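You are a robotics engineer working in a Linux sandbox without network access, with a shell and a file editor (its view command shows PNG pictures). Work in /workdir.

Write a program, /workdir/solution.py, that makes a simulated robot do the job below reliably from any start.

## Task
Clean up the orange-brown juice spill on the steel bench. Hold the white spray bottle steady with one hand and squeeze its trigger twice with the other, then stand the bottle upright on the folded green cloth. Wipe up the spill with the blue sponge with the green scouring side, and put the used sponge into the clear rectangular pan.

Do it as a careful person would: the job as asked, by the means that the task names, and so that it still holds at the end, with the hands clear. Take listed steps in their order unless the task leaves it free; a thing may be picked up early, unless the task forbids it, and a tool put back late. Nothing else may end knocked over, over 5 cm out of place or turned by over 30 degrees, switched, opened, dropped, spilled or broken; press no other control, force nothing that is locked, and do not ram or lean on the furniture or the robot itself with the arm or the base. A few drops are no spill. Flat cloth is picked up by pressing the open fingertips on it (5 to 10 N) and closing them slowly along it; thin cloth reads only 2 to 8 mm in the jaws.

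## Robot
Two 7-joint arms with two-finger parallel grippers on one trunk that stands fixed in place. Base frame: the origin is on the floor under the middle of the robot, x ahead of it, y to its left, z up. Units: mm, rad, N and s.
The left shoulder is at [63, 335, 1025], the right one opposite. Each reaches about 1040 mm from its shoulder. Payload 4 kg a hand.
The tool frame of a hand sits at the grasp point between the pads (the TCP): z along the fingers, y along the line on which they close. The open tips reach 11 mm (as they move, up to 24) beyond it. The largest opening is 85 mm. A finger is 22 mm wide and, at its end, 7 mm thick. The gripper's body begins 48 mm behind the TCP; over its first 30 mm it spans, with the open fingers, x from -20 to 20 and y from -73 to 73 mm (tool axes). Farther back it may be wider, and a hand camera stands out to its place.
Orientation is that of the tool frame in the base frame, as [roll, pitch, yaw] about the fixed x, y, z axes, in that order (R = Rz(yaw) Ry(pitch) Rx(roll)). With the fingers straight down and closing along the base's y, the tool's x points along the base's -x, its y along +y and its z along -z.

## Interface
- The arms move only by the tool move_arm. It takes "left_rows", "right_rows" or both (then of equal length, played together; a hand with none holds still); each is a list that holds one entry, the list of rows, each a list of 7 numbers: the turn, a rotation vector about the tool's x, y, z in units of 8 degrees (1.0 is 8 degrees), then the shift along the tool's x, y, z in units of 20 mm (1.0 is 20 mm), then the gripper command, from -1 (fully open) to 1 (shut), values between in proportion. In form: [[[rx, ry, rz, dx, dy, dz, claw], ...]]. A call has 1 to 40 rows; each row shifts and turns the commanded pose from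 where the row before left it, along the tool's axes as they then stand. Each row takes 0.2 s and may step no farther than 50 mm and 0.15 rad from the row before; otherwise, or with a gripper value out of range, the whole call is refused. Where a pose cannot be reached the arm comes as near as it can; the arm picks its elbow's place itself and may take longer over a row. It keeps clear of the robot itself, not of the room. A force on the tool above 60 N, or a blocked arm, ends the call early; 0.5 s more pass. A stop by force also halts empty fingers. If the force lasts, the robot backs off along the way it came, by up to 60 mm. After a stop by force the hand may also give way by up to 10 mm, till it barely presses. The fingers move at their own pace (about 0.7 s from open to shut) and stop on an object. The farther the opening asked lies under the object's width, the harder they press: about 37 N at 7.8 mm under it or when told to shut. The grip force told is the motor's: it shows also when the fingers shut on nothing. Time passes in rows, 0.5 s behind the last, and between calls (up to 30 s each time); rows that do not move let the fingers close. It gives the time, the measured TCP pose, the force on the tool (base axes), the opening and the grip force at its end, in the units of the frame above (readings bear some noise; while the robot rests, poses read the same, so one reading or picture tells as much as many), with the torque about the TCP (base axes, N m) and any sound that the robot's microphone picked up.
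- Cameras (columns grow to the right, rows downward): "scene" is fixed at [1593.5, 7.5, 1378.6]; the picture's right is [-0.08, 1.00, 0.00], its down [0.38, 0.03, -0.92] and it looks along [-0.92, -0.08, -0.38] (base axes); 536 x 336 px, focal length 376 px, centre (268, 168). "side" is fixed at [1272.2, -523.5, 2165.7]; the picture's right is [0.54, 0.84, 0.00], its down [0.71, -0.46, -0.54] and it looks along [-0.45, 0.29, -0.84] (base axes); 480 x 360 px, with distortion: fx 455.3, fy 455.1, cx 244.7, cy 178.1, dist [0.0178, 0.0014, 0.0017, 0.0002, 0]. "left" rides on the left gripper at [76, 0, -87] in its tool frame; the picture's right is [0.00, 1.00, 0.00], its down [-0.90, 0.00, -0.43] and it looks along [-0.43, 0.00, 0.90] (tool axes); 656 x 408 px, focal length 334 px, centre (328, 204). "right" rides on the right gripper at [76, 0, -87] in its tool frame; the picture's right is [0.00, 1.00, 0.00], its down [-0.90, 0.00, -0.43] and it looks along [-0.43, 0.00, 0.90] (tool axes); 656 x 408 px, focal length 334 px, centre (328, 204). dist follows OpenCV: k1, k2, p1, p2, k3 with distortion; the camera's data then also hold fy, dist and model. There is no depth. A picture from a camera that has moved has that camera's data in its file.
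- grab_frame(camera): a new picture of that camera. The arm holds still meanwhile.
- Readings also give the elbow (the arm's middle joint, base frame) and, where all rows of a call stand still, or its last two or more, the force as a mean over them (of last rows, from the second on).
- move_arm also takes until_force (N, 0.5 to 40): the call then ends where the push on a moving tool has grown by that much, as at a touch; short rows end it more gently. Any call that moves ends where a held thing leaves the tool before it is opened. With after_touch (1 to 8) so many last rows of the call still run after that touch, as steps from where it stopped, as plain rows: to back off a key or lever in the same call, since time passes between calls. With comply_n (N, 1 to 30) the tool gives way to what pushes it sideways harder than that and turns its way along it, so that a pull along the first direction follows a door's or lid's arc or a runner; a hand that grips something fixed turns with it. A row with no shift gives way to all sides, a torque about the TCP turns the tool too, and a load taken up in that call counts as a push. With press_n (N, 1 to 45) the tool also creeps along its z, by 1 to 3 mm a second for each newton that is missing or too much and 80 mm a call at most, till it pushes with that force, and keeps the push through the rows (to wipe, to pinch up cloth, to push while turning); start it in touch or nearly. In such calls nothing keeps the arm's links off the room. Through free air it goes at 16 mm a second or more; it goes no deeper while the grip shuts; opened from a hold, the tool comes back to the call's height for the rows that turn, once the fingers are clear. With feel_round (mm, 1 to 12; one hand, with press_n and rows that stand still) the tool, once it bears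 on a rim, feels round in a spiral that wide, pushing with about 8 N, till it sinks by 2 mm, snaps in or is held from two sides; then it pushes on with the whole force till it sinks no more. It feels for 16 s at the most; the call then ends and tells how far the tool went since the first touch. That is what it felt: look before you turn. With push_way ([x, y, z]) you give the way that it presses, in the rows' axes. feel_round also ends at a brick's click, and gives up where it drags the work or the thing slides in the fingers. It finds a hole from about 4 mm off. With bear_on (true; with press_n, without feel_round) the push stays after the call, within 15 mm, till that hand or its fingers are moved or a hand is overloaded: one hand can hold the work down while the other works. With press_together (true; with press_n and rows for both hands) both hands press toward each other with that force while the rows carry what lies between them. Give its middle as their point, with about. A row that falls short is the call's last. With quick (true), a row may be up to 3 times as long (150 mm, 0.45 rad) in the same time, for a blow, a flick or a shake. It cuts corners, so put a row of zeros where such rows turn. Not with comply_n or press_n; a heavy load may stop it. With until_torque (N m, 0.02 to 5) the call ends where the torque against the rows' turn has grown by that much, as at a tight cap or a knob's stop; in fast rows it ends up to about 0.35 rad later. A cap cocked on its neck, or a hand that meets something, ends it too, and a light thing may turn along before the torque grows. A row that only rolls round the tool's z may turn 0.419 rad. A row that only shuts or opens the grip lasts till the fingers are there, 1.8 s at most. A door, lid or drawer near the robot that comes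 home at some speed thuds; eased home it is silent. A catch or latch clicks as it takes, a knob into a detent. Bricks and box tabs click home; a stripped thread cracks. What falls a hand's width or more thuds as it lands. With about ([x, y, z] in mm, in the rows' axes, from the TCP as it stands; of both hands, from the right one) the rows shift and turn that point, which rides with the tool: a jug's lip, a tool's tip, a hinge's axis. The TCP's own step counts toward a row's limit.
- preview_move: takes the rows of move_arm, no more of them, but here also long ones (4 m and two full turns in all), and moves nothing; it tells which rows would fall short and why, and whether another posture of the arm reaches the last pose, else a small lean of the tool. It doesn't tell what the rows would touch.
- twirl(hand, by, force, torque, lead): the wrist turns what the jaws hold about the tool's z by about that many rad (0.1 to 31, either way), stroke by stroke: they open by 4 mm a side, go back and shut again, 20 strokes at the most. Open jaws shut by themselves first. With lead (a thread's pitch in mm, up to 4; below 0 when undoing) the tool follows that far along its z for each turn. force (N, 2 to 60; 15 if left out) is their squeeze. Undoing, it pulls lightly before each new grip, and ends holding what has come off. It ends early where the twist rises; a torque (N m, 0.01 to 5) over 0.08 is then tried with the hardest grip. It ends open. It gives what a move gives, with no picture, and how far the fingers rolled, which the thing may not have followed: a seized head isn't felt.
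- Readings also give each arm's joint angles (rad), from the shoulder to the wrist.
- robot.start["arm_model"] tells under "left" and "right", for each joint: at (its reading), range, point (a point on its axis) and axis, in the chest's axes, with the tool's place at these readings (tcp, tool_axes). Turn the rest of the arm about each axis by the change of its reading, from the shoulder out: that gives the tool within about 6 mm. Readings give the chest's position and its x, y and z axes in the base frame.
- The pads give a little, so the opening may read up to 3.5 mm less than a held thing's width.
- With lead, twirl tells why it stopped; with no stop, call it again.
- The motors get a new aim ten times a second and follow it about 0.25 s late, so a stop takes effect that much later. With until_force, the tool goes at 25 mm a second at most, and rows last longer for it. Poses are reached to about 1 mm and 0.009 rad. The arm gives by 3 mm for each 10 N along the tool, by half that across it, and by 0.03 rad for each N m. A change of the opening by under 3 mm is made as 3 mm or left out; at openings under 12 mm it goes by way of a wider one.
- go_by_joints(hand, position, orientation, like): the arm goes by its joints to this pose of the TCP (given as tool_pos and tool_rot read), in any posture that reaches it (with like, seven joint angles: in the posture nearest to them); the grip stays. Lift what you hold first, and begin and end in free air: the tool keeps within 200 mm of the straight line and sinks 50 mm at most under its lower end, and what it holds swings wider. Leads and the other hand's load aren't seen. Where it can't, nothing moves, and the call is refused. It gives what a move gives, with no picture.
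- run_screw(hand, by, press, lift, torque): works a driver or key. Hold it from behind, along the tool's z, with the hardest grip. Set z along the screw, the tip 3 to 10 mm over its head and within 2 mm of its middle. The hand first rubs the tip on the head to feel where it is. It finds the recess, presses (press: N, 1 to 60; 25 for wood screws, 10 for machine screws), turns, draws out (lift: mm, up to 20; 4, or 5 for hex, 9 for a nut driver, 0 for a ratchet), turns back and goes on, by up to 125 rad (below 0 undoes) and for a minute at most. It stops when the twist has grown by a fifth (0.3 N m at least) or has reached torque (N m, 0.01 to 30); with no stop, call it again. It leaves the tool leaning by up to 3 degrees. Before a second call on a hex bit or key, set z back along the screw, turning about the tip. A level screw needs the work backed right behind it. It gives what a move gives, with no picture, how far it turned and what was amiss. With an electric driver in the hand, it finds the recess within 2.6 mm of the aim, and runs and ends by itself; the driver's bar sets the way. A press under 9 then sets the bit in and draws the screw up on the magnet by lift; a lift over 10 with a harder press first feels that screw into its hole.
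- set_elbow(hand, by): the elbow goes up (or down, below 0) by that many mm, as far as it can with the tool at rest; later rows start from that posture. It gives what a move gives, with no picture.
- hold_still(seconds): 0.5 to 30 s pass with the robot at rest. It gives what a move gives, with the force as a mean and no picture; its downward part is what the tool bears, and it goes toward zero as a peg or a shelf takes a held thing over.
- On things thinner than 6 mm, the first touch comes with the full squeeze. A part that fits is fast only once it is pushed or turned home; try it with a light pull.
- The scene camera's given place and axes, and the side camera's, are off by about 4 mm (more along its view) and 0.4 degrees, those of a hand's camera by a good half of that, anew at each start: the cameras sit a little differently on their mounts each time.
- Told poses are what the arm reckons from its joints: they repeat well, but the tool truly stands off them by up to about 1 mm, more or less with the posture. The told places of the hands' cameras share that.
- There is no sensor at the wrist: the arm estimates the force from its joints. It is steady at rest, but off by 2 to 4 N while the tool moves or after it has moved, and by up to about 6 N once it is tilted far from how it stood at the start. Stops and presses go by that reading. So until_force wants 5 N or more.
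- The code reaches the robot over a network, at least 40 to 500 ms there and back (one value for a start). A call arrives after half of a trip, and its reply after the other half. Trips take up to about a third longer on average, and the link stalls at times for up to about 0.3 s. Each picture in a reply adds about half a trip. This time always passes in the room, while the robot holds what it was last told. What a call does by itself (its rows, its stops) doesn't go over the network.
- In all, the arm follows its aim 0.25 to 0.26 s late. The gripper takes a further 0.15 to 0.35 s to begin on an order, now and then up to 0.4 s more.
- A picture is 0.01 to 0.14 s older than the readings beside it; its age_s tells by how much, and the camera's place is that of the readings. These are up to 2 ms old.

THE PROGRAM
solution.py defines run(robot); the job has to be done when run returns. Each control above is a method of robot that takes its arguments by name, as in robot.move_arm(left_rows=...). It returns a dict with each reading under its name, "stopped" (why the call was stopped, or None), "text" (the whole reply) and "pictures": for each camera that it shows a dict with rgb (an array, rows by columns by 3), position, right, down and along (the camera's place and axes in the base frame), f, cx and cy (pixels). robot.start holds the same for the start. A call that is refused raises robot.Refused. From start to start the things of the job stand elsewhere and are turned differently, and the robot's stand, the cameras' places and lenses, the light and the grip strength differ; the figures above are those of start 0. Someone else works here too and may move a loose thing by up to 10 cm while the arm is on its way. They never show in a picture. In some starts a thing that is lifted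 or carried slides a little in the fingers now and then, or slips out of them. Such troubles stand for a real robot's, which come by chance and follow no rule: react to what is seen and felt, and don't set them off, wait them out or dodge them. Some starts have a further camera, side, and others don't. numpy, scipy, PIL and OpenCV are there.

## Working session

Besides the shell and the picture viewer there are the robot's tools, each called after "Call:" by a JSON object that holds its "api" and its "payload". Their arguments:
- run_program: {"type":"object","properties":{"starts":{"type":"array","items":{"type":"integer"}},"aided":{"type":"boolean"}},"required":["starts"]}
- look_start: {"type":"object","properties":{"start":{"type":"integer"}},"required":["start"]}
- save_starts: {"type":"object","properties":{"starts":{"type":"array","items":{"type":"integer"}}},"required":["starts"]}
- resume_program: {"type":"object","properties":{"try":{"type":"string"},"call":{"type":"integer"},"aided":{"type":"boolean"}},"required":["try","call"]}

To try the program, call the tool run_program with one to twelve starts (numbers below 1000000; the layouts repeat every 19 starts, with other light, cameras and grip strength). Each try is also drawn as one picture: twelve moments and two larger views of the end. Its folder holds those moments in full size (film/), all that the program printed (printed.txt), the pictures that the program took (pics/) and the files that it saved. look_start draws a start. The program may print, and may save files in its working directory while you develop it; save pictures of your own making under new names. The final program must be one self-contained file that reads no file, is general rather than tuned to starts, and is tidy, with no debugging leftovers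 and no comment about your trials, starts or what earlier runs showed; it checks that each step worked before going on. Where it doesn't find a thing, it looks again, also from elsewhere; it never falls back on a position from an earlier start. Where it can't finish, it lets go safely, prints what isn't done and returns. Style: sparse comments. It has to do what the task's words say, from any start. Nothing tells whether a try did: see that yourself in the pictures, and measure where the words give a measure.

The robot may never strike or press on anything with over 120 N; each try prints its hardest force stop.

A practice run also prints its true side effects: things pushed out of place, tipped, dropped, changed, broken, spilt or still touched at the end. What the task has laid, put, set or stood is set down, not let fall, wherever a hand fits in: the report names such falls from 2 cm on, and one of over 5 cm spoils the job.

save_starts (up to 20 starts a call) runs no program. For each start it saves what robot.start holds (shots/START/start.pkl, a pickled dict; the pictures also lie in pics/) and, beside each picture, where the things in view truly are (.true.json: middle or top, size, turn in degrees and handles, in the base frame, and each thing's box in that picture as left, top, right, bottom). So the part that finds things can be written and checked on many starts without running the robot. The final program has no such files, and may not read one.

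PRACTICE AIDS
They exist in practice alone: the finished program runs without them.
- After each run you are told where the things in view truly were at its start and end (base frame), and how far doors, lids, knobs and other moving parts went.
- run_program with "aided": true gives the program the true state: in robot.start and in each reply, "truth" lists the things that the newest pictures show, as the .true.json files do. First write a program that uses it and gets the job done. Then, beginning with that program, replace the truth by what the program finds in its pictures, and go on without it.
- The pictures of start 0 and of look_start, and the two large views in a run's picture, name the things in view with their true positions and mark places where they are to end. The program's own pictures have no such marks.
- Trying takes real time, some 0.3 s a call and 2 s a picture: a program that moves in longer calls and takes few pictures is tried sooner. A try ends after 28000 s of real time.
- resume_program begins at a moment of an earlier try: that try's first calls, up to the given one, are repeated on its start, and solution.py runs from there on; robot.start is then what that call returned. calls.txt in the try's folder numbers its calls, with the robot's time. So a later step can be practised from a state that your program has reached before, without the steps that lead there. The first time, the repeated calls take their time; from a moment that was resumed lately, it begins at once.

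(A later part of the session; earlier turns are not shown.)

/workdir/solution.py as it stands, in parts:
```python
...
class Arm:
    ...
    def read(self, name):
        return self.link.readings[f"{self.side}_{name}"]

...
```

```bash
cd /workdir && sed -n 400,730p src/d_job.py; cat dev/vv.py dev/t2.py dev/spy.py dev/ed.py build.sh
```

```text
            if lies(self.seen["bottle"]):
                self.right_bottle()
                continue
            arm, plan = self.left, self.plan_spraying()
            if not plan or plan.cost > 8:
                turner, turning = self.plan_turning()
                if turning and (not plan or turning.cost + 5 < plan.cost):
                    arm, plan = turner, turning
            if self.run_errand(arm, "bottle", plan):
                return
        raise Trouble("the bottle could not be taken from behind")

    def squeeze(self):
        """One stroke of the trigger; tells whether it went all the way."""
        arm = self.right
        arm.play([[0, 0, 0, 0, 0, 0, 1 - 2 * width / 85] for width in [*np.linspace(66, 34, 9), 34, 34, 34]])
        full = "click" in self.link.readings["text"] or (40 < arm.opening < 48 and arm.read("grasp_force") > 10)
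        self.check_hold(self.left)
        arm.grip(76)
        return full

    def spray(self):
        left, right = self.arms
        aims = [(cost, swung(left.pose, way[0])[1:] + way[1:], None) for cost, way in self.aims(np.linalg.inv(left.hold))]
        aim = left.plan(aims, self.boxes("bottle"), here=True, heavy=True)
        if not aim:
            raise Trouble("the bottle cannot be aimed at the spill")
        self.carry(left, *aim.way)
        plan = right.plan([(0, pinch_way(self.where("bottle")), None)], self.boxes("bottle"), 85)
        if not plan:
            raise Trouble("the trigger is out of reach")
        right.grip(85)
        right.begin(plan, self.boxes())
        self.refit_held_bottle(left)
        for height in (202, 198, 205):
            right.move(pinch_way(self.where("bottle"))[1], step=20)
            self.refit_held_bottle(left)
            right.move(*pinch_way(self.where("bottle"), height)[1:], step=15)
            while self.squeezes < 2 and self.squeeze():
                self.squeezes += 1
            right.grip(85)
            right.move(backed(right.pose, 90), step=15)
            if self.squeezes == 2:
                break
        right.move(backed(right.pose, 80))
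        self.refit_held_bottle(left)
        if self.squeezes < 2:
            raise Trouble("the trigger did not give")

    def upright(self, arm):
        """The tool's pose in which the held bottle stands upright at the carrying height."""
        bottle = self.where("bottle")
        return standing(*bottle[:2, 3], bearing(bottle[:3, 0]), CARRY + 6) @ np.linalg.inv(arm.hold)

    def stand_bottle(self):
        arm = self.left
        self.carry(arm, self.upright(arm))
        for _ in range(4):
            stands = [(cost, swung(arm.pose, way[0])[1:] + way[1:], None) for cost, way in self.stands(np.linalg.inv(arm.hold))]
            plan = arm.plan(stands, self.boxes("bottle"), here=True, heavy=True)
            if not plan:
                raise Trouble("the cloth is out of reach")
            self.carry(arm, *plan.way[:2])
            x, y = self.seen["cloth"][:2, 3]
            self.watch(self.right, "cloth", [(x - 150, y - 330, 1220), (x - 200, y - 400, 1220), (500, min(y - 450, 0), 1200)])
            self.refit_held_bottle(arm)
            if self.relocate("cloth"):
                down = standing(*self.seen["cloth"][:2, 3], bearing(self.where("bottle")[:3, 0]), CLOTH[2])
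                down = down @ np.linalg.inv(arm.hold)
                self.carry(arm, raised(down, CARRY - CLOTH[2] - 8))
                if not self.set_down(arm, down):
                    raise Trouble("the cloth was not felt under the bottle")
                self.let_go(arm)
                self.relocate("bottle")
                self.relocate("cloth")
                self.watch(self.right, "pan")
                self.watch(arm, "sponge")
                self.relocate("pan")
                return
        raise Trouble("the cloth does not keep still")

    def bottle_stands(self):
        foot = np.linalg.inv(self.seen["cloth"]) @ self.seen["bottle"]
        return np.abs(foot[:2, 3]).max() < 35 and foot[2, 2] > 0.98

    def use_bottle(self):
        self.take_bottle()
        if self.squeezes < 2:
            self.spray()
        self.stand_bottle()

    # ------------------------------------------------------------ the sponge

    def wipes(self, wet, grip):
        """Ways (cost, tool poses) to take the sponge round the wet points and inward over them."""
        choices, boxes = [], self.boxes("sponge")
        balls = np.vstack([SPONGE_BALLS, placed(grip, hand_balls(SPONGE_GRIP))])
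        turns = np.radians(np.arange(180, 1261, 30))
        spiral = np.column_stack([np.cos(turns), np.sin(turns)]) * np.minimum(1, np.linspace(2, 0, len(turns)))[:, None]
        for heading in range(-60, 76, 15):
            local = apply(yaw(-heading), np.column_stack([wet, np.zeros(len(wet))]))[:, :2]
            middle, half = (local.max(0) + local.min(0)) / 2, np.maximum(np.ptp(local, axis=0) / 2 - (16, 4), 18)
            way, cramped = [], 0
            for offset in spiral * half:
                for share in np.linspace(1, 0, 6):
                    sponge = standing(0, 0, heading) @ shift(*(middle + share * offset), 0)
                    if clearance(apply(sponge, balls[:, :3]), balls[:, 3], boxes) > 5:
                        break
                way.append(sponge @ grip)
                cramped += (1 - share) / 2
            choices.append((abs(heading - 15) / 60 + cramped + self.right.effort(way[:12], boxes, SPONGE_GRIP), way))
        return cheapest(choices, 10)

    def entries(self, grip):
        """Ways (cost, tool poses) to set the sponge on the pan's floor with room to open the fingers."""
        choices, pan = [], self.seen["pan"]
        to_pan, hold, outline = np.linalg.inv(pan), np.linalg.inv(grip), hand_outline(SPONGE_FREE)
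        corners = np.array([(x, y, 0) for x in (-SPONGE[0], SPONGE[0]) for y in (-SPONGE[1], SPONGE[1])])
        for heading, tilt, cant, ahead in itertools.product(range(-90, 91, 10), range(-20, 11, 5), (0, -8, 8), (0, 6, 12)):
            sponge = standing(*pan[:2, 3], heading) @ shift(ahead, 0, 0) @ roll(cant) @ pitch(-tilt)
            sponge = raised(sponge, BENCH + 4 - apply(sponge, corners)[:, 2].min())
            down = sponge @ grip
            room = min(room_in_pan(apply(to_pan @ down, outline)), room_in_pan(apply(to_pan @ sponge, corners)) + 10)
            if room > 2:
                way = [raised(down, PAN[2] + 90), down]
                cost = 6 * ramp(room, 14, 2) + abs(tilt) / 15 + abs(cant) / 10 + abs(heading) / 120
                choices.append((cost + self.right.chain.strain(way[0]), way))
        return cheapest(choices, 20)

    def plan_wiping(self):
        choices, boxes = [], self.boxes("sponge")
        for lean in (20, 27, 34):
            hold = sponge_grip(lean)
            wipes, entries = self.wipes(self.spill, hold), self.entries(hold)
            for (wipe_cost, wipe), (entry_cost, entry) in zip(wipes[:1], entries):
                for end, skew in itertools.product((0, 180), (0, -8, 8, -15, 15)):
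                    grip = sponge_grip(lean, end + skew)
                    way = sponge_approach(self.seen["sponge"] @ grip)
                    cost = wipe_cost + entry_cost + abs(skew) / 10 + self.right.effort(way, boxes)
                    rest = swung(raised(way[-1], CARRY), raised(wipe[0], CARRY)) + wipe[:12:3] + [raised(wipe[0], 130), entry[0]]
                    choices.append((cost, way + rest, Errand(hold, None, CARRY)))
        return self.right.plan(choices, boxes, SPONGE_FREE)

    def plan_fetching(self):
        """An arm and its plan to bring the sponge to where the right hand takes it easily."""
        sponge, boxes = self.seen["sponge"], self.boxes("sponge")
        targets = [standing(*spot, heading) for spot in self.free_spots("sponge") for heading in range(-30, 61, 15)]
        targets = cheapest(((self.right.effort(sponge_approach(T @ sponge_grip(20)), boxes) + gap(T, sponge)[0] / 300, T)
                            for T in targets), 40)
        plans = []
        for arm in self.arms:
            grips, choices = [], []
            for lean, end, skew, cant in itertools.product((25, 35, 45), (0, 180), (0, -10, 10, -18, 18), (0, -8, 8, -15, 15)):
                grip = sponge_grip(lean, end + skew, cant)
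                cost = lean / 30 + abs(skew) / 10 + abs(cant) / 6 + arm.effort(sponge_approach(sponge @ grip), boxes)
                grips.append((cost, grip, sponge_grip(lean)))
            for (cost, grip, hold), (target_cost, target) in itertools.product(cheapest(grips, 5), targets):
                way, back = sponge_approach(sponge @ grip), sponge_approach(target @ hold)[::-1]
                rest = swung(raised(way[-1], CARRY), raised(back[0], CARRY)) + back
                choices.append((cost + target_cost + arm.effort(back, boxes), way + rest, Errand(hold, target, CARRY)))
            plans.append((arm, arm.plan(choices, boxes, 85)))
        return best_plan(plans)

    def take_sponge(self):
        for _ in range(6):
            arm, plan = self.right, self.plan_wiping()
            if not plan:
                arm, plan = self.plan_fetching()
            if self.run_errand(arm, "sponge", plan):
                return
        raise Trouble("the sponge could not be taken")

    def wipe(self):
        arm, wet = self.right, self.spill
        for _ in range(5):
            wipes = [(cost, swung(arm.pose, raised(way[0], CARRY))[1:] + way, None)
                     for cost, way in self.wipes(wet, np.linalg.inv(arm.hold))]
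            plan = arm.plan(wipes, self.boxes("sponge"), here=True)
            if not plan:
                raise Trouble("the spill is out of reach")
            self.carry(arm, *plan.way[:2])
            self.set_down(arm, raised(plan.way[2], 6))
            sunk = arm.pose[2, 3] - plan.way[2][2, 3]
            stopped = arm.follow([raised(T, sunk) for T in plan.way[3:]], step=20, press_n=7,
                                 push_way=(-arm.pose[2, :3]).tolist())
            self.check_hold(arm)
            self.carry(arm, raised(arm.pose, CARRY))
            if stopped:
                raise Trouble(f"the wiping was stopped: {stopped}")
            wet = self.traces()
            if not len(wet):
                self.wiped = True
                return
        raise Trouble("some juice is left on the bench")

    def traces(self):
        """What is left of the spill, seen from over its near side."""
        arm = self.right
        sponge = standing(*self.spill.mean(0), bearing(self.where("sponge")[:3, 0]), 130) @ shift(-110, 0, 0)
        self.carry(arm, raised(arm.pose, 80), sponge @ np.linalg.inv(arm.hold))
        return find_traces(self.look(), self.spill)[0]

    def stow_sponge(self):
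        arm = self.right
        for _ in range(4):
            rise = max(0, BENCH + 165 - arm.pose[2, 3])
            entries = [(cost, swung(raised(arm.pose, rise), way[0]) + way[1:], None)
                       for cost, way in self.entries(np.linalg.inv(arm.hold))]
            plan = arm.plan(entries, self.boxes("sponge", "pan"), here=True)
            if not plan:
                raise Trouble("the pan is out of reach")
            self.carry(arm, *plan.way[:3])
            before = self.seen["pan"]
            x, y = before[:2, 3]
            self.watch(self.left, "pan", [(x - 80, y + 360, 1130), (x - 120, y + 450, 1180), (560, y + 550, 1200)])
            if self.relocate("pan"):
                self.leave_in_pan(arm, shift(*(self.seen["pan"] - before)[:3, 3]) @ plan.way[3])
                self.watch(arm, "pan")
                self.relocate("pan")
                self.relocate("sponge")
                return
        raise Trouble("the pan does not keep still")

    def leave_in_pan(self, arm, down):
        """Sets the sponge on the pan's floor, and feels over it that it has not come along with the fingers."""
        self.carry(arm, raised(down, PAN[2] + 20))
        for opening in (SPONGE_FREE, 79, 85):
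            self.set_down(arm, down)
            if arm.pose[2, 3] > down[2, 3] + 15:
                raise Trouble("the sponge did not reach the pan's floor")
            self.let_go(arm, opening)
            arm.grip(SPONGE_GRIP)
            if arm.read("grasp_force") < 1.5:
                arm.move(raised(down, PAN[2] + 20), step=15)
                return
            arm.held, arm.width = "sponge", arm.opening
        raise Trouble("the sponge clings to the fingers")

    def sponge_stowed(self):
        return np.abs((np.linalg.inv(self.seen["pan"]) @ self.seen["sponge"])[:2, 3]).max() < 45

    def use_sponge(self):
        self.take_sponge()
        if not self.wiped:
            self.wipe()
        self.stow_sponge()

    # ------------------------------------------------------------ the whole

    def undone(self):
        """The steps that remain: what they are, and what does them."""
        if not self.seen:
            return [("finding the things, and all after it", self.survey)]
        steps = [(self.squeezes >= 2, "squeezing the trigger twice", self.use_bottle),
                 (self.bottle_stands(), "standing the bottle on the cloth", self.use_bottle),
                 (self.wiped, "wiping up the spill", self.use_sponge),
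                 (self.sponge_stowed(), "putting the sponge into the pan", self.use_sponge)]
        return [(words, step) for done, words, step in steps if not done]

    def put_aside(self, arm):
        """Leaves the load on the bench, in a free place if it is off the bench."""
        name = arm.held
        with contextlib.suppress(Trouble):
            self.watch(arm.other, name)
            if name == "bottle":
                self.refit_held_bottle(arm)
        thing, grip = self.where(name), np.linalg.inv(arm.hold)
        foot = lowest_point(thing) if name == "bottle" else thing[:3, 3]
        if foot[2] < BENCH + (CLOTH[2] + 10 if name == "bottle" else 8):
            lean = math.acos(min(thing[2, 2], 1))
            level = turned_about(arm.pose, foot, np.cross(thing[:3, 2], UP) / np.sinc(lean / math.pi))
            arm.follow([level], step=8, angle=3)
            arm.follow([raised(level, BENCH - foot[2] - 3)], step=4, until_force=6)
            self.let_go(arm)
            return
        level = standing(*thing[:2, 3], bearing(thing[:3, 0]), max(CARRY, thing[2, 3] - BENCH))
        if name == "sponge" and clearance(thing[None, :3, 3], 70, [box_of(self.seen["pan"], PAN)]) < 0:
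            level[2, 3] = BENCH + PAN[2] + 30
        choices = []
        for spot, turned in itertools.product(self.free_spots(name)[1:], range(-90, 91, 15)):
            target = standing(*spot, bearing(thing[:3, 0]) + turned)
            way = swung(level @ grip, raised(target @ grip, level[2, 3] - BENCH)) + [target @ grip, backed(target @ grip, 80)]
            choices.append((gap(thing, target)[0] / 200 + abs(turned) / 60 + arm.effort(way[2:], self.boxes(name)), way, target))
        plan = arm.plan(choices, self.boxes(name, "pan"), here=True, heavy=name == "bottle")
        self.carry(arm, level @ grip)
        self.shift_to(arm, plan.note if plan else raised(level, BENCH - level[2, 3]), level[2, 3] - BENCH)

    def withdraw(self, arm):
        """Takes an empty hand back from whatever it is near."""
        if "pan" in self.seen and clearance(arm.pose[None, :3, 3], 0, [box_of(self.seen["pan"], PAN)]) < 0:
            arm.grip(SPONGE_FREE)
            arm.follow([raised(arm.pose, PAN[2] + 20)], step=15)
        elif arm.pose[2, 3] < BENCH + 300:
            arm.grip(85)
            arm.follow([backed(arm.pose, 90), raised(backed(arm.pose, 110), 70)], step=18)

    def free_hands(self):
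        for arm in sorted(self.arms, key=lambda a: a.held is not None):
            if arm.held:
                self.put_aside(arm)
            else:
                self.withdraw(arm)

    def work(self):
        muddled = False
        for _ in range(ATTEMPTS):
            try:
                if muddled:
                    self.free_hands()
                    self.survey()
                    muddled = False
                for _, step in self.undone()[:1]:
                    step()
                if not self.undone():
                    print("The job is done.")
                    return
            except Trouble as trouble:
                print(f"Trouble: {trouble}.")
                muddled = True
        try:
            self.free_hands()
        except Trouble as trouble:
            print(f"Trouble: {trouble}.")
        print(f"Not done: {'; '.join(words for words, _ in self.undone()) or 'the last check'}.")


def run(robot):
    Job(robot).work()
import pickle,glob,sys,time,os
os.environ['OMP_NUM_THREADS']='1';os.environ['OPENBLAS_NUM_THREADS']='1'
exec(''.join(open(f'src/{n}.py').read() for n in('a_geom','b_vision','c_arm','d_job')))
np.set_printoptions(precision=1,suppress=True,linewidth=200)
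import functools
@functools.lru_cache(100)
def start_offset(s,h):
    S=pickle.load(open(f'shots/{s}/start.pkl','rb')); T=shift(*S[h+'_tool_pos']); T[:3,:3]=Rotation.from_euler('xyz',S[h+'_tool_rot']).as_matrix()
    return camera_offset(View(S['pictures'][h]),T,S[h+'_gripper_width'])
def old_offset(run,p,hands):
    if os.environ.get('NOCAL'): return np.zeros(3)
    n=len(hands)//2; return start_offset(int(run.split('start')[1]),'left' if hands[n-7,1]>0 else 'right')
def load(run,i):
    d=pickle.load(open(f'runs/{run}/v{i:03d}.pkl','rb')); p=d['picture']; p['rgb']=cv2.imdecode(p['rgb'],1)
    v=View(p,d['hands'],d['blinds'],d['offset'] if 'offset' in d else old_offset(run,p,d['hands'])); v.true=d['true']; v.raw=p['rgb']; v.tr=d['raw']; return v
def overlay(v,T=None,mask='clear'):
    im=v.raw[:,:,::-1].copy(); m=getattr(v,mask)==0; im[m]//=2; im[m,2]+=60
    if T is not None:
        rays=BOTTLE_MIDDLES-apply(np.linalg.inv(T),v.origin); f=(rays*BOTTLE_NORMALS).sum(1)<0
        for q,c in zip(v.project(apply(T,BOTTLE_FACES[f])),BOTTLE_COLOURS[f]):
            cv2.polylines(im,[(np.clip(q,-2000,2000)*16).astype(np.int32)],True,{1:(255,128,0),2:(0,0,255),3:(255,0,255),4:(0,200,255)}[c],1,cv2.LINE_AA,4)
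    return im
def sheet(ims,cols=2,out='dev/m1.png',w=656):
    ims=[cv2.resize(i,(w,w*408//656),interpolation=cv2.INTER_AREA) for i in ims]
    while len(ims)%cols: ims.append(np.zeros_like(ims[0]))
    cv2.imwrite(out,np.vstack([np.hstack(ims[i:i+cols]) for i in range(0,len(ims),cols)]))
exec(open('dev/vv.py').read())
V=[load('021_start39',i) for i in range(8,12)]
t=time.time(); q,T=find_bottle(V,standing(0,0,0,53)@pitch(89)); print(q,apply(T,(1.5,0,135)),bearing(T[:3,2]),time.time()-t)
v=load('021_start53',8); print(v.tr['bottle'])
hand=tool(690,28,956,10,13); pose=hand@np.linalg.inv(BEHIND)
t=time.time(); q,T=find_held_bottle([v],hand,pose); print(q,apply(T,(1.5,0,135)),bearing(T[:3,0]),math.degrees(math.acos(T[2,2])),lowest_point(T),time.time()-t)


import builtins, pickle, time, traceback
np.set_printoptions(precision=1, suppress=True, linewidth=200)
LOG = open('log.txt', 'w')
def log(*a): builtins.print(*a, file=LOG, flush=True)
def print(*a): log('PRINT', *a); builtins.print(*a)
NAMES = {'spray bottle': 'bottle', 'sponge': 'sponge', 'folded cleaning cloth': 'cloth', 'returns pan': 'pan'}
TRUE, RAW, NV, CALLS = {}, {}, [0], [0]
def true_pose(k, t):
    if k == 'sponge':
        C = np.array(t['corners'])[:, :2]; e = max([C[1]-C[0], C[2]-C[1]], key=np.linalg.norm)
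        return shift(*t['centre'][:2], t['centre'][2]-16) @ yaw(bearing(e))
    if k == 'bottle':
        if t['tilt'] > 60 and not LY: LY.append(1); log('   lying', t)
        return shift(*t['centre']) @ yaw(t['yaw']+180) @ pitch(t['tilt']) @ shift(-1.5, 0, -135)
    return shift(*t['centre'][:2], t['foot_top_z'][0]) @ yaw(t['yaw'])
JOB = []; LY = []
_ji = Job.__init__
def ji(self, robot): _ji(self, robot); JOB.append(self); log('offsets', *self.offsets.values())
Job.__init__ = ji
_call = Link.call
def call(self, name, **k):
    CALLS[0] += 1
    try: r = _call(self, name, **k)
    except Trouble as e: log('  !! refused', e); raise
    o = ''
    for t in r.get('truth') or []:
        n = NAMES.get(t['name'])
        if n:
            if n in RAW and np.linalg.norm(np.array(t['centre'])-RAW[n]['centre']) > 1.5: o += f" | {n} {np.round(t['centre']).astype(int)}" + (f" y{t['yaw']:.0f} t{t.get('tilt')}" if 'yaw' in t else '')
            RAW[n] = t; TRUE[n] = true_pose(n, t)
    heard = [l for l in r['text'].split('\n') if l.startswith('heard')]
    h = k.get('hand') or k.get('camera') or ('left' if 'left_rows' in k else 'right'); R = self.readings
    n = len((k.get(h+'_rows') or [[]])[0])
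    if name == 'go_by_joints':
        dq = np.abs(np.array(R[h+'_joint angles']) - k['like']).max()
        de = np.linalg.norm(getattr(JOB[0], h).chain.forward(np.array([k['like']]))[2][0, 3] - R[h+'_elbow'])
        if dq > 0.15: o += f' dq{dq:.2f} elbow{de:.0f} ' + str(np.round(k['like'], 2).tolist()) + str(R[h+'_joint angles'])
    if name == 'move_arm' and JOB and getattr(JOB[0], h).held == 'bottle': o += f" lev{getattr(JOB[0], h).chain.leverage_at(np.array([R[h+'_joint angles']]))[0]:.0f}"
    if name != 'grab_frame' or o or heard:
        log(f"  {CALLS[0]} t{R['t']} {name[:2]}{n or ''} {h[0]} {np.round(R[h+'_tool_pos']).astype(int)} F{np.round(R[h+'_contact_force']).astype(int)} w{R[h+'_gripper_width']} g{R[h+'_grasp_force']}{o}", *heard, (r['stopped'] or '').replace('stopped in ', '').replace('the force on the tool changed by as much as was asked', 'TOUCH').split(';')[0][:100])
    return r
Link.call = call
_init = View.__init__
def init(self, picture, hands=(), blinds=(), offset=(0, 0, 0)):
    _init(self, picture, hands, blinds, offset)
    if not len(hands): return
    self.id = NV[0]; NV[0] += 1
    pickle.dump(dict(picture={**picture, 'rgb': cv2.imencode('.png', np.asarray(picture['rgb']))[1]}, hands=hands, blinds=blinds, offset=offset, true=dict(TRUE), raw=dict(RAW)), open(f'v{self.id:03d}.pkl', 'wb'))
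View.__init__ = init
def errs(n, T):
    if T is None: return 'NONE'
    if n == 'bottle' and lies(T): return f"LYING centre {apply(T, (1.5, 0, 135))} true {RAW[n]['centre']} axis {bearing(T[:3,2]):.0f} up {T[2,1:3].round(2).tolist()}"
    if n not in TRUE: return f'at {T[:3,3]} {bearing(T[:3,0]):.0f}'
    per = dict(bottle=360, cloth=90).get(n, 180); U = TRUE[n]
    return f"at {T[:3,3]} {bearing(T[:3,0]):.0f} err {np.linalg.norm((T-U)[:2,3]):.1f} {(bearing(T[:3,0])-bearing(U[:3,0])+per/2)%per-per/2:.1f}"
FINDS = []
def spied(fname, nameof):
    f = globals()[fname]
    def g(views, *a, **k):
        t = time.process_time(); r = f(views, *a, **k); n = nameof(a)
        if 'bottle' in fname and DEPTH[0]: return r
        log(f"    SEE {fname} {n} v{[v.id for v in views]} q{r[0]:.2f} {errs(n, r[1])} ({time.process_time()-t:.1f}s)")
        FINDS.append((fname, n, [v.id for v in views], [x for x in a if isinstance(x, (np.ndarray, type(None)))], r)); pickle.dump(FINDS, open('finds.pkl', 'wb'))
        return r
    globals()[fname] = g
DEPTH = [0]
_fb = find_bottle
def find_bottle(*a, **k):
    DEPTH[0] += 1
    try: return _fb(*a, **k)
    finally: DEPTH[0] -= 1
_rb = refind_bottle
def refind_bottle(*a, **k):
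    DEPTH[0] += 1
    try: return _rb(*a, **k)
    finally: DEPTH[0] -= 1
spied('refind_bottle', lambda a: 'bottle'); spied('find_bottle', lambda a: 'bottle'); spied('refit_bottle', lambda a: 'bottle'); spied('find_pan', lambda a: 'pan')
spied('find_sponge', lambda a: 'sponge'); spied('find_cloth', lambda a: 'cloth')
_fs, _ft = find_spill, find_traces
def find_spill(views):
    s = _fs(views); log('    SEE spill', None if s is None else (s.mean(0), np.ptp(s, axis=0))); pickle.dump(s, open('spill.pkl', 'wb')); return s
def find_traces(views, spill):
    s = _ft(views, spill); log('    SEE traces', [v.id for v in views], len(s[0]), s[0].mean(0) if len(s[0]) else '', f'seen {s[1]:.2f}'); return s
def traced(n):
    f = getattr(Job, n)
    def g(self, *a, **k):
        log('>', n, *[x.side if isinstance(x, Arm) else x for x in a if isinstance(x, (str, Arm))]); r = f(self, *a, **k)
        p = r[1] if isinstance(r, tuple) and len(r) == 2 else r
        if n.startswith('plan'): log('   plan cost', p and round(p.cost, 1))
        return r
    setattr(Job, n, g)
for n in 'survey take shift_to plan_spraying plan_turning plan_wiping plan_fetching spray squeeze stand_bottle wipe stow_sponge free_hands let_go set_down plan_righting right_bottle put_aside'.split():
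    if hasattr(Job, n): traced(n)
_run = run
def run(robot):
    try: _run(robot)
    except Exception: log(traceback.format_exc()); raise
ATTEMPTS = 8

def sub(path, old, new, count=1):
    s=open(path).read()
    assert s.count(old)>=1, (path, old[:60])
    open(path,'w').write(s.replace(old,new) if count==0 else s.replace(old,new,count))
def between(path, a, b, new):
    s=open(path).read(); i=s.index(a); j=s.index(b,i)
    open(path,'w').write(s[:i]+new+s[j:])
a='src/a_geom.py'; b='src/b_vision.py'; c='src/c_arm.py'; d='src/d_job.py'
#!/bin/sh
cd /workdir
cat src/a_geom.py src/b_vision.py src/c_arm.py src/d_job.py "$@" > solution.py
```

```bash
cd /workdir && ./build.sh && python -c "import ast;ast.parse(open('solution.py').read())" && tail -5 solution.py && grep -n "SEE" runs/023_start65/log.txt | tail -30 && ls runs/023_start65 | head -50
```

```text
        print(f"Not done: {'; '.join(words for words, _ in self.undone()) or 'the last check'}.")


def run(robot):
    Job(robot).work()
162:    SEE find_bottle bottle v[32, 33, 34, 35] q0.51 LYING centre [ 879.8 -715.6  922.6] true [679.0, 62.0, 853.0] axis -86 up [0.72, 0.65] (3.3s)
163:    SEE find_bottle bottle v[32, 33, 34, 35] q0.20 LYING centre [734.9  28.8 819.8] true [679.0, 62.0, 853.0] axis -59 up [-0.86, 0.0] (4.0s)
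164:    SEE find_bottle bottle v[32, 33, 34, 35] q0.47 LYING centre [678.5  61.5 857.9] true [679.0, 62.0, 853.0] axis -81 up [-0.12, 0.02] (3.5s)
165:    SEE find_cloth cloth v[32, 33, 34, 35] q0.72 at [683. 351. 800.] -2 err 1.4 -0.5 (0.3s)
166:    SEE find_pan pan v[32, 33, 34, 35] q0.37 at [ 643. -418.  800.] 108 err 2.0 0.0 (3.3s)
167:    SEE find_sponge sponge v[32, 33, 34, 35] q0.73 at [757. -73. 800.] 78 err 1.0 0.9 (0.2s)
176:    SEE refind_bottle bottle v[36, 37] q0.75 LYING centre [ 925.6 -625.3  968.9] true [679.0, 62.0, 853.0] axis 33 up [0.77, 0.52] (5.5s)
177:    SEE refit_bottle bottle v[32, 33, 34, 35, 36, 37] q0.12 LYING centre [ 892.9 -734.2  892.9] true [679.0, 62.0, 853.0] axis -82 up [0.84, 0.49] (0.6s)
186:    SEE refind_bottle bottle v[38, 39] q0.36 LYING centre [ 876.1 -589.7  898.5] true [679.0, 62.0, 853.0] axis -85 up [-0.61, 0.06] (5.1s)
195:    SEE find_bottle bottle v[40, 41, 42, 43] q-0.00 at [ 854. -518.  800.] -68 err 630.3 91.0 (0.8s)
196:    SEE find_bottle bottle v[40, 41, 42, 43] q0.50 LYING centre [ 896.1 -702.3  928. ] true [679.0, 62.0, 853.0] axis -69 up [0.75, 0.65] (3.2s)
197:    SEE find_bottle bottle v[40, 41, 42, 43] q0.20 LYING centre [736.3  30.6 819.8] true [679.0, 62.0, 853.0] axis -60 up [-0.83, 0.0] (3.8s)
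198:    SEE find_bottle bottle v[40, 41, 42, 43] q0.45 LYING centre [679.   61.7 857.6] true [679.0, 62.0, 853.0] axis -81 up [-0.12, 0.02] (3.6s)
199:    SEE find_cloth cloth v[40, 41, 42, 43] q0.72 at [682. 350. 800.] -2 err 2.8 -0.5 (0.3s)
200:    SEE find_pan pan v[40, 41, 42, 43] q0.39 at [ 644. -418.  800.] 108 err 2.2 0.0 (3.5s)
201:    SEE find_sponge sponge v[40, 41, 42, 43] q0.73 at [757. -74. 800.] 78 err 0.0 0.9 (0.3s)
209:    SEE refind_bottle bottle v[44, 45] q0.53 LYING centre [ 932.3 -585.6  869.2] true [679.0, 62.0, 853.0] axis 56 up [0.97, 0.13] (5.4s)
210:    SEE refit_bottle bottle v[40, 41, 42, 43, 44, 45] q0.14 LYING centre [ 911.7 -724.2  895. ] true [679.0, 62.0, 853.0] axis -64 up [0.88, 0.48] (0.4s)
218:    SEE refind_bottle bottle v[46, 47] q0.60 LYING centre [ 875.2 -732.5  904.5] true [679.0, 62.0, 853.0] axis -93 up [0.83, 0.55] (5.2s)
219:    SEE refit_bottle bottle v[44, 45, 46, 47] q0.11 LYING centre [ 928.6 -586.4  862.9] true [679.0, 62.0, 853.0] axis 55 up [0.98, 0.04] (0.4s)
228:    SEE refind_bottle bottle v[48, 49] q0.35 LYING centre [ 923.2 -752.5  843.7] true [679.0, 62.0, 853.0] axis -71 up [1.0, -0.0] (5.4s)
240:    SEE find_bottle bottle v[50, 51, 52, 53] q-0.00 at [ 853. -517.  800.] -71 err 629.2 88.0 (0.9s)
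241:    SEE find_bottle bottle v[50, 51, 52, 53] q0.51 LYING centre [ 881.6 -718.8  918.7] true [679.0, 62.0, 853.0] axis -84 up [0.74, 0.65] (3.2s)
242:    SEE find_bottle bottle v[50, 51, 52, 53] q0.20 LYING centre [737.6  31.4 818.8] true [679.0, 62.0, 853.0] axis -61 up [-0.83, 0.0] (4.0s)
243:    SEE find_bottle bottle v[50, 51, 52, 53] q0.47 LYING centre [678.5  62.  857.9] true [679.0, 62.0, 853.0] axis -81 up [-0.12, 0.02] (3.5s)
244:    SEE find_cloth cloth v[50, 51, 52, 53] q0.72 at [683. 351. 800.] -2 err 1.4 -0.5 (0.3s)
245:    SEE find_pan pan v[50, 51, 52, 53] q0.39 at [ 643. -418.  800.] 108 err 2.0 0.0 (3.8s)
246:    SEE find_sponge sponge v[50, 51, 52, 53] q0.73 at [757. -73. 800.] 78 err 1.0 0.9 (0.3s)
255:    SEE refind_bottle bottle v[54, 55] q0.50 LYING centre [ 930.1 -619.6  946.4] true [679.0, 62.0, 853.0] axis 36 up [0.86, 0.41] (5.2s)
256:    SEE refit_bottle bottle v[50, 51, 52, 53, 54, 55] q0.11 LYING centre [ 897.4 -732.7  892.8] true [679.0, 62.0, 853.0] axis -79 up [0.83, 0.48] (0.4s)
calls.txt
film
film.png
finds.pkl
log.txt
pics
printed.txt
solution.py
spill.pkl
v000.pkl
v001.pkl
v002.pkl
v003.pkl
v004.pkl
v005.pkl
v006.pkl
v007.pkl
v008.pkl
v009.pkl
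v010.pkl
v011.pkl
v012.pkl
v013.pkl
v014.pkl
v015.pkl
v016.pkl
v017.pkl
v018.pkl
v019.pkl
v020.pkl
v021.pkl
v022.pkl
v023.pkl
v024.pkl
v025.pkl
v026.pkl
v027.pkl
v028.pkl
v029.pkl
v030.pkl
v031.pkl
v032.pkl
v033.pkl
v034.pkl
v035.pkl
v036.pkl
v037.pkl
v038.pkl
v039.pkl
v040.pkl
```

Call:
{"api": "run_program", "payload": {"starts": [100,101,102]}}

```text
start 100: the program ran to its end; ended at 512 s after 170 calls; force stops 0; side effects: spray cleaner tipped; sponge was laid on the spill, not wiped over it; picture: runs/024_start100/film.png
truly, at the start (base frame, mm): spray bottle middle [732.0, 436.0, 935.0], turned -52.0 degrees; spray bottle trigger middle [709.0, 465.0, 1025.0], turned to -0.0 degrees (shut 0.0, open 20.0); folded cleaning cloth middle [687.0, 639.0, 810.0], turned 80.0 degrees; sponge middle [654.0, 169.0, 816.0]; returns pan middle [685.0, -480.0, 850.0], turned 36.0 degrees
truly, at the end (base frame, mm): spray bottle middle [704.0, 133.0, 835.0], turned 12.0 degrees; spray bottle trigger middle [689.0, 37.0, 848.0], turned to -0.0 degrees (shut 0.0, open 20.0); folded cleaning cloth middle [687.0, 639.0, 810.0], turned 80.0 degrees; sponge middle [628.0, 165.0, 817.0]; returns pan middle [685.0, -480.0, 850.0], turned 36.0 degrees
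truly, parts that move: spray bottle trigger turns from 0 (shut) to 20 (open) degrees: -0 at the start, -0 to -0 on the way, -0 at the end; sealer switch turns from -22 (shut) to 22 (open) degrees: -22 at the start, -22 to -22 on the way, -22 at the end; thermometer button slides from 0 (shut) to 3 (open) mm: -0 at the start, -0 to -0 on the way, -0 at the end; right carton flap turns from 0 (shut) to 110 (open) degrees: -38 at the start, -38 to -38 on the way, -38 at the end; deli scale tare button slides from 0 (shut) to 2 (open) mm: -0 at the start, -0 to -0 on the way, -0 at the end
Trouble: the bottle has slid in the hand.
Trouble: the fallen bottle is out of reach.
Trouble: the fallen bottle is out of reach.
Trouble: the fallen bottle is out of reach.
Trouble: the bottle is not where it was.
Trouble: the fallen bottle is out of reach.
Trouble: the fallen bottle is out of reach.
Trouble: the fallen bottle is out of reach.
Trouble: the fallen bottle is out of reach.
Trouble: the fallen bottle is out of reach.
Trouble: the fallen bottle is out of reach.
Trouble: the fallen bottle is out of reach.
Trouble: the fallen bottle is out of reach.
Trouble: the fallen bottle is out of reach.
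Trouble: the fallen bottle is out of reach.
Not done: squeezing the trigger twice; standing the bottle on the cloth; wiping up the spill; putting the sponge into the pan.

start 101: the program ran to its end; ended at 280 s after 139 calls; force stops 0; side effects: none; picture: runs/024_start101/film.png
truly, at the start (base frame, mm): spray bottle middle [656.0, 220.0, 935.0], turned -30.0 degrees; spray bottle trigger middle [624.0, 238.0, 1025.0], turned to -0.0 degrees (shut 0.0, open 20.0); folded cleaning cloth middle [725.0, 437.0, 810.0], turned 101.0 degrees; sponge middle [720.0, -81.0, 816.0]; returns pan middle [743.0, -568.0, 850.0], turned -72.0 degrees
truly, at the end (base frame, mm): spray bottle middle [726.0, 436.0, 955.0], turned 134.0 degrees; spray bottle trigger middle [751.0, 409.0, 1045.0], turned to -0.0 degrees (shut 0.0, open 20.0); folded cleaning cloth middle [725.0, 437.0, 810.0], turned 101.0 degrees; sponge middle [743.0, -571.0, 820.0]; returns pan middle [743.0, -568.0, 850.0], turned -72.0 degrees; tub lid middle [925.0, -400.0, 885.0], turned -90.0 degrees; expired brined feta tub middle [925.0, -400.0, 843.0], turned -90.0 degrees; probe thermometer middle [935.0, -136.0, 809.0], turned -90.0 degrees; thermometer button middle [935.0, -57.0, 819.0], slid to -0.0 (shut 0.0, open 3.0)
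truly, parts that move: spray bottle trigger turns from 0 (shut) to 20 (open) degrees: -0 at the start, -0 to 20 on the way, -0 at the end; thermometer button slides from 0 (shut) to 3 (open) mm: -0 at the start, -0 to -0 on the way, -0 at the end; sealer switch turns from -22 (shut) to 22 (open) degrees: -22 at the start, -22 to -22 on the way, -22 at the end; printer switch turns from -22 (shut) to 22 (open) degrees: -22 at the start, -22 to -22 on the way, -22 at the end; print button slides from 0 (shut) to 3 (open) mm: -0 at the start, -0 to -0 on the way, -0 at the end; deli scale tare button slides from 0 (shut) to 2 (open) mm: -0 at the start, -0 to -0 on the way, -0 at the end
The job is done.

start 102: the program ran to its end; ended at 219 s after 113 calls; force stops 0; side effects: none; picture: runs/024_start102/film.png
truly, at the start (base frame, mm): spray bottle middle [669.0, 151.0, 935.0], turned 74.0 degrees; spray bottle trigger middle [660.0, 116.0, 1025.0], turned to -0.0 degrees (shut 0.0, open 20.0); folded cleaning cloth middle [723.0, 428.0, 810.0], turned -139.0 degrees; sponge middle [788.0, -56.0, 816.0]; returns pan middle [694.0, -447.0, 850.0], turned 177.0 degrees
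truly, at the end (base frame, mm): spray bottle middle [727.0, 426.0, 955.0], turned 134.0 degrees; spray bottle trigger middle [753.0, 400.0, 1045.0], turned to -0.0 degrees (shut 0.0, open 20.0); folded cleaning cloth middle [723.0, 428.0, 810.0], turned -139.0 degrees; sponge middle [695.0, -452.0, 820.0]; returns pan middle [694.0, -447.0, 850.0], turned 177.0 degrees
truly, parts that move: spray bottle trigger turns from 0 (shut) to 20 (open) degrees: -0 at the start, -0 to 20 on the way, -0 at the end; thermometer button slides from 0 (shut) to 3 (open) mm: -0 at the start, -0 to -0 on the way, -0 at the end; printer switch turns from -22 (shut) to 22 (open) degrees: -22 at the start, -22 to -22 on the way, -22 at the end; sealer switch turns from -22 (shut) to 22 (open) degrees: -22 at the start, -22 to -22 on the way, -22 at the end; print button slides from 0 (shut) to 3 (open) mm: -0 at the start, -0 to -0 on the way, -0 at the end; deli scale tare button slides from 0 (shut) to 2 (open) mm: -0 at the start, -0 to -0 on the way, -0 at the end
The job is done.
```

View /workdir/runs/024_start100/film.png

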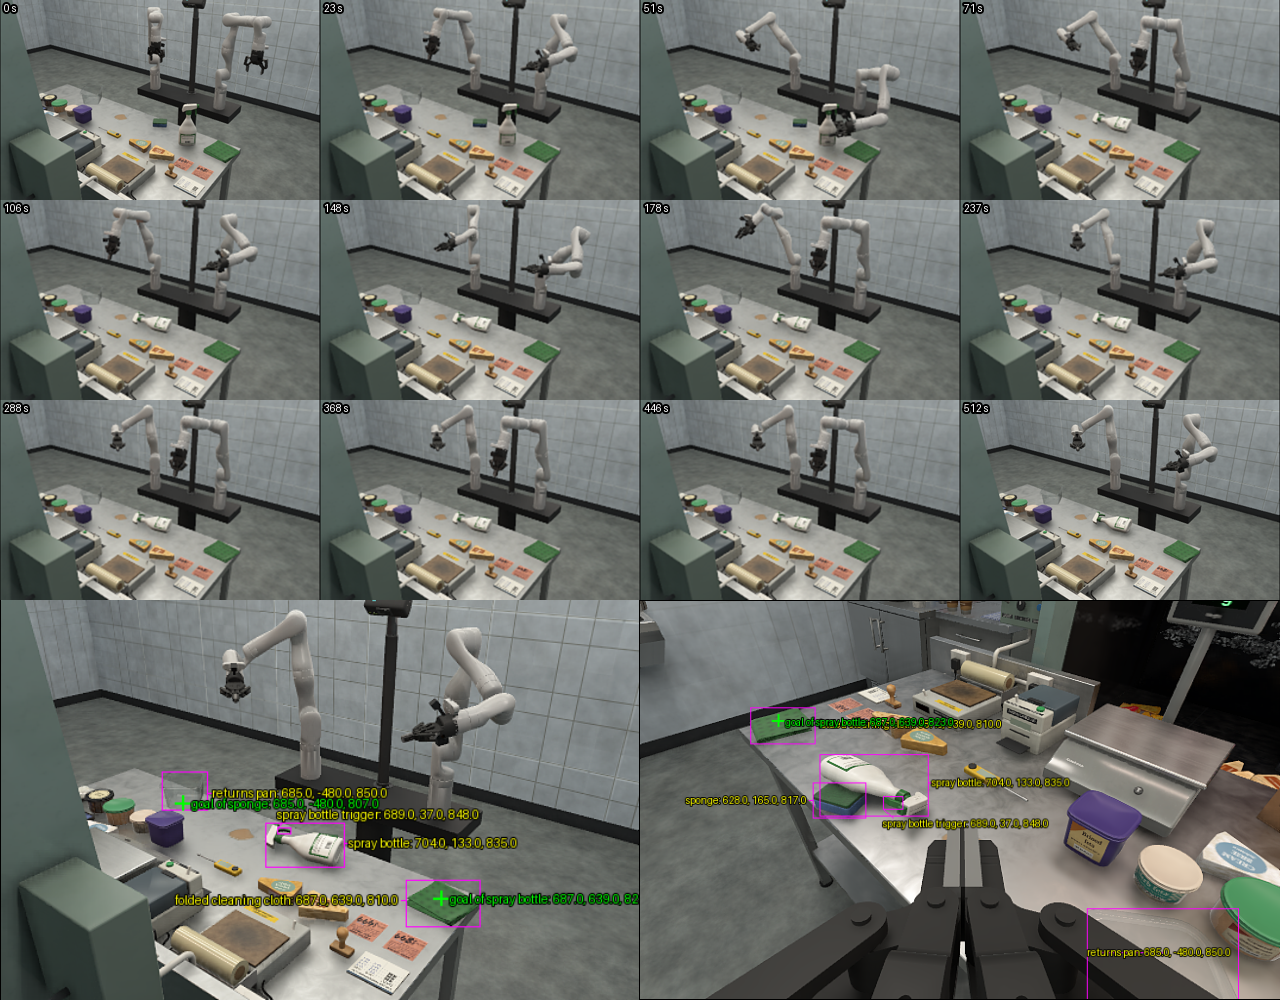

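```bash
cd /workdir && sed -n 1,70p runs/024_start100/calls.txt | cut -c1-260; ls runs/024_start100/pics | head -60
```

```text
1 7.1 s move_arm
2 8.9 s move_arm
3 17.0 s go_by_joints
4 19.3 s move_arm
5 19.4 s grab_frame
6 19.6 s grab_frame
7 23.2 s move_arm
8 26.7 s move_arm
9 26.8 s grab_frame
10 27.1 s grab_frame
11 35.7 s go_by_joints
12 37.9 s go_by_joints
13 39.7 s move_arm
14 42.4 s go_by_joints
15 42.5 s grab_frame
16 42.8 s grab_frame
17 45.5 s move_arm
18 45.6 s grab_frame
19 45.8 s grab_frame
20 50.5 s move_arm
21 52.6 s move_arm
22 54.8 s move_arm
23 56.9 s move_arm
24 57.7 s move_arm
25 57.8 s grab_frame
26 59.5 s move_arm
27 60.3 s move_arm
28 61.7 s move_arm
29 65.8 s move_arm
30 69.4 s move_arm
31 71.0 s move_arm
32 74.7 s move_arm
33 74.8 s grab_frame
34 75.0 s grab_frame
35 78.3 s move_arm
36 81.6 s move_arm
37 81.7 s grab_frame
38 81.9 s grab_frame
39 98.8 s move_arm
40 102.0 s move_arm
41 102.1 s grab_frame
42 102.4 s grab_frame
43 105.7 s move_arm
44 109.2 s move_arm
45 109.3 s grab_frame
46 109.5 s grab_frame
47 126.2 s go_by_joints
48 128.9 s go_by_joints
49 130.3 s move_arm
50 137.2 s go_by_joints
51 137.2 s grab_frame
52 137.5 s grab_frame
53 148.4 s move_arm
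54 149.6 s move_arm
55 151.1 s move_arm
56 156.3 s go_by_joints
57 159.0 s go_by_joints
58 159.1 s grab_frame
59 159.3 s grab_frame
60 167.6 s go_by_joints
61 170.6 s go_by_joints
62 174.6 s move_arm
63 177.9 s go_by_joints
64 181.2 s go_by_joints
65 182.8 s move_arm
66 182.9 s grab_frame
67 183.2 s grab_frame
68 186.8 s move_arm
69 191.3 s go_by_joints
70 195.6 s go_by_joints
000_left.json
000_left.png
000_right.json
000_right.png
000_scene.json
000_scene.png
000_side.json
000_side.png
007_left.json
007_left.png
008_right.json
008_right.png
012_left.json
012_left.png
013_right.json
013_right.png
020_left.json
020_left.png
021_right.json
021_right.png
023_left.json
023_left.png
024_right.json
024_right.png
032_right.json
032_right.png
042_left.json
042_left.png
043_right.json
043_right.png
047_left.json
047_left.png
048_right.json
048_right.png
052_left.json
052_left.png
053_right.json
053_right.png
057_left.json
057_left.png
058_right.json
058_right.png
065_left.json
065_left.png
066_right.json
066_right.png
074_left.json
074_left.png
075_right.json
075_right.png
084_left.json
084_left.png
085_right.json
085_right.png
090_left.json
090_left.png
091_right.json
091_right.png
095_left.json
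095_left.png
```

```bash
cd /workdir && ./build.sh dev/spy.py && echo "ATTEMPTS = 3" >> solution.py
```

```text
(no output)
```

Call:
{"api": "run_program", "payload": {"starts": [100], "aided": true}}

```text
start 100: the program ran to its end; ended at 326 s after 159 calls; force stops 0; side effects: none; picture: runs/025_start100/film.png
truly, at the start (base frame, mm): spray bottle middle [732.0, 436.0, 935.0], turned -52.0 degrees; spray bottle trigger middle [709.0, 465.0, 1025.0], turned to -0.0 degrees (shut 0.0, open 20.0); folded cleaning cloth middle [687.0, 639.0, 810.0], turned 80.0 degrees; sponge middle [654.0, 169.0, 816.0]; returns pan middle [685.0, -480.0, 850.0], turned 36.0 degrees
truly, at the end (base frame, mm): spray bottle middle [689.0, 638.0, 955.0], turned 151.0 degrees; spray bottle trigger middle [721.0, 620.0, 1045.0], turned to -0.0 degrees (shut 0.0, open 20.0); folded cleaning cloth middle [687.0, 639.0, 810.0], turned 80.0 degrees; sponge middle [689.0, -481.0, 820.0]; returns pan middle [685.0, -480.0, 850.0], turned 36.0 degrees; tub lid middle [925.0, -300.0, 885.0], turned -90.0 degrees
truly, parts that move: spray bottle trigger turns from 0 (shut) to 20 (open) degrees: -0 at the start, -0 to 20 on the way, -0 at the end; sealer switch turns from -22 (shut) to 22 (open) degrees: -22 at the start, -22 to -22 on the way, -22 at the end; thermometer button slides from 0 (shut) to 3 (open) mm: -0 at the start, -0 to -0 on the way, -0 at the end; printer switch turns from -22 (shut) to 22 (open) degrees: -22 at the start, -22 to -22 on the way, -22 at the end; print button slides from 0 (shut) to 3 (open) mm: -0 at the start, -0 to -0 on the way, -0 at the end; deli scale tare button slides from 0 (shut) to 2 (open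) mm: -0 at the start, -0 to -0 on the way, -0 at the end
The job is done.
```

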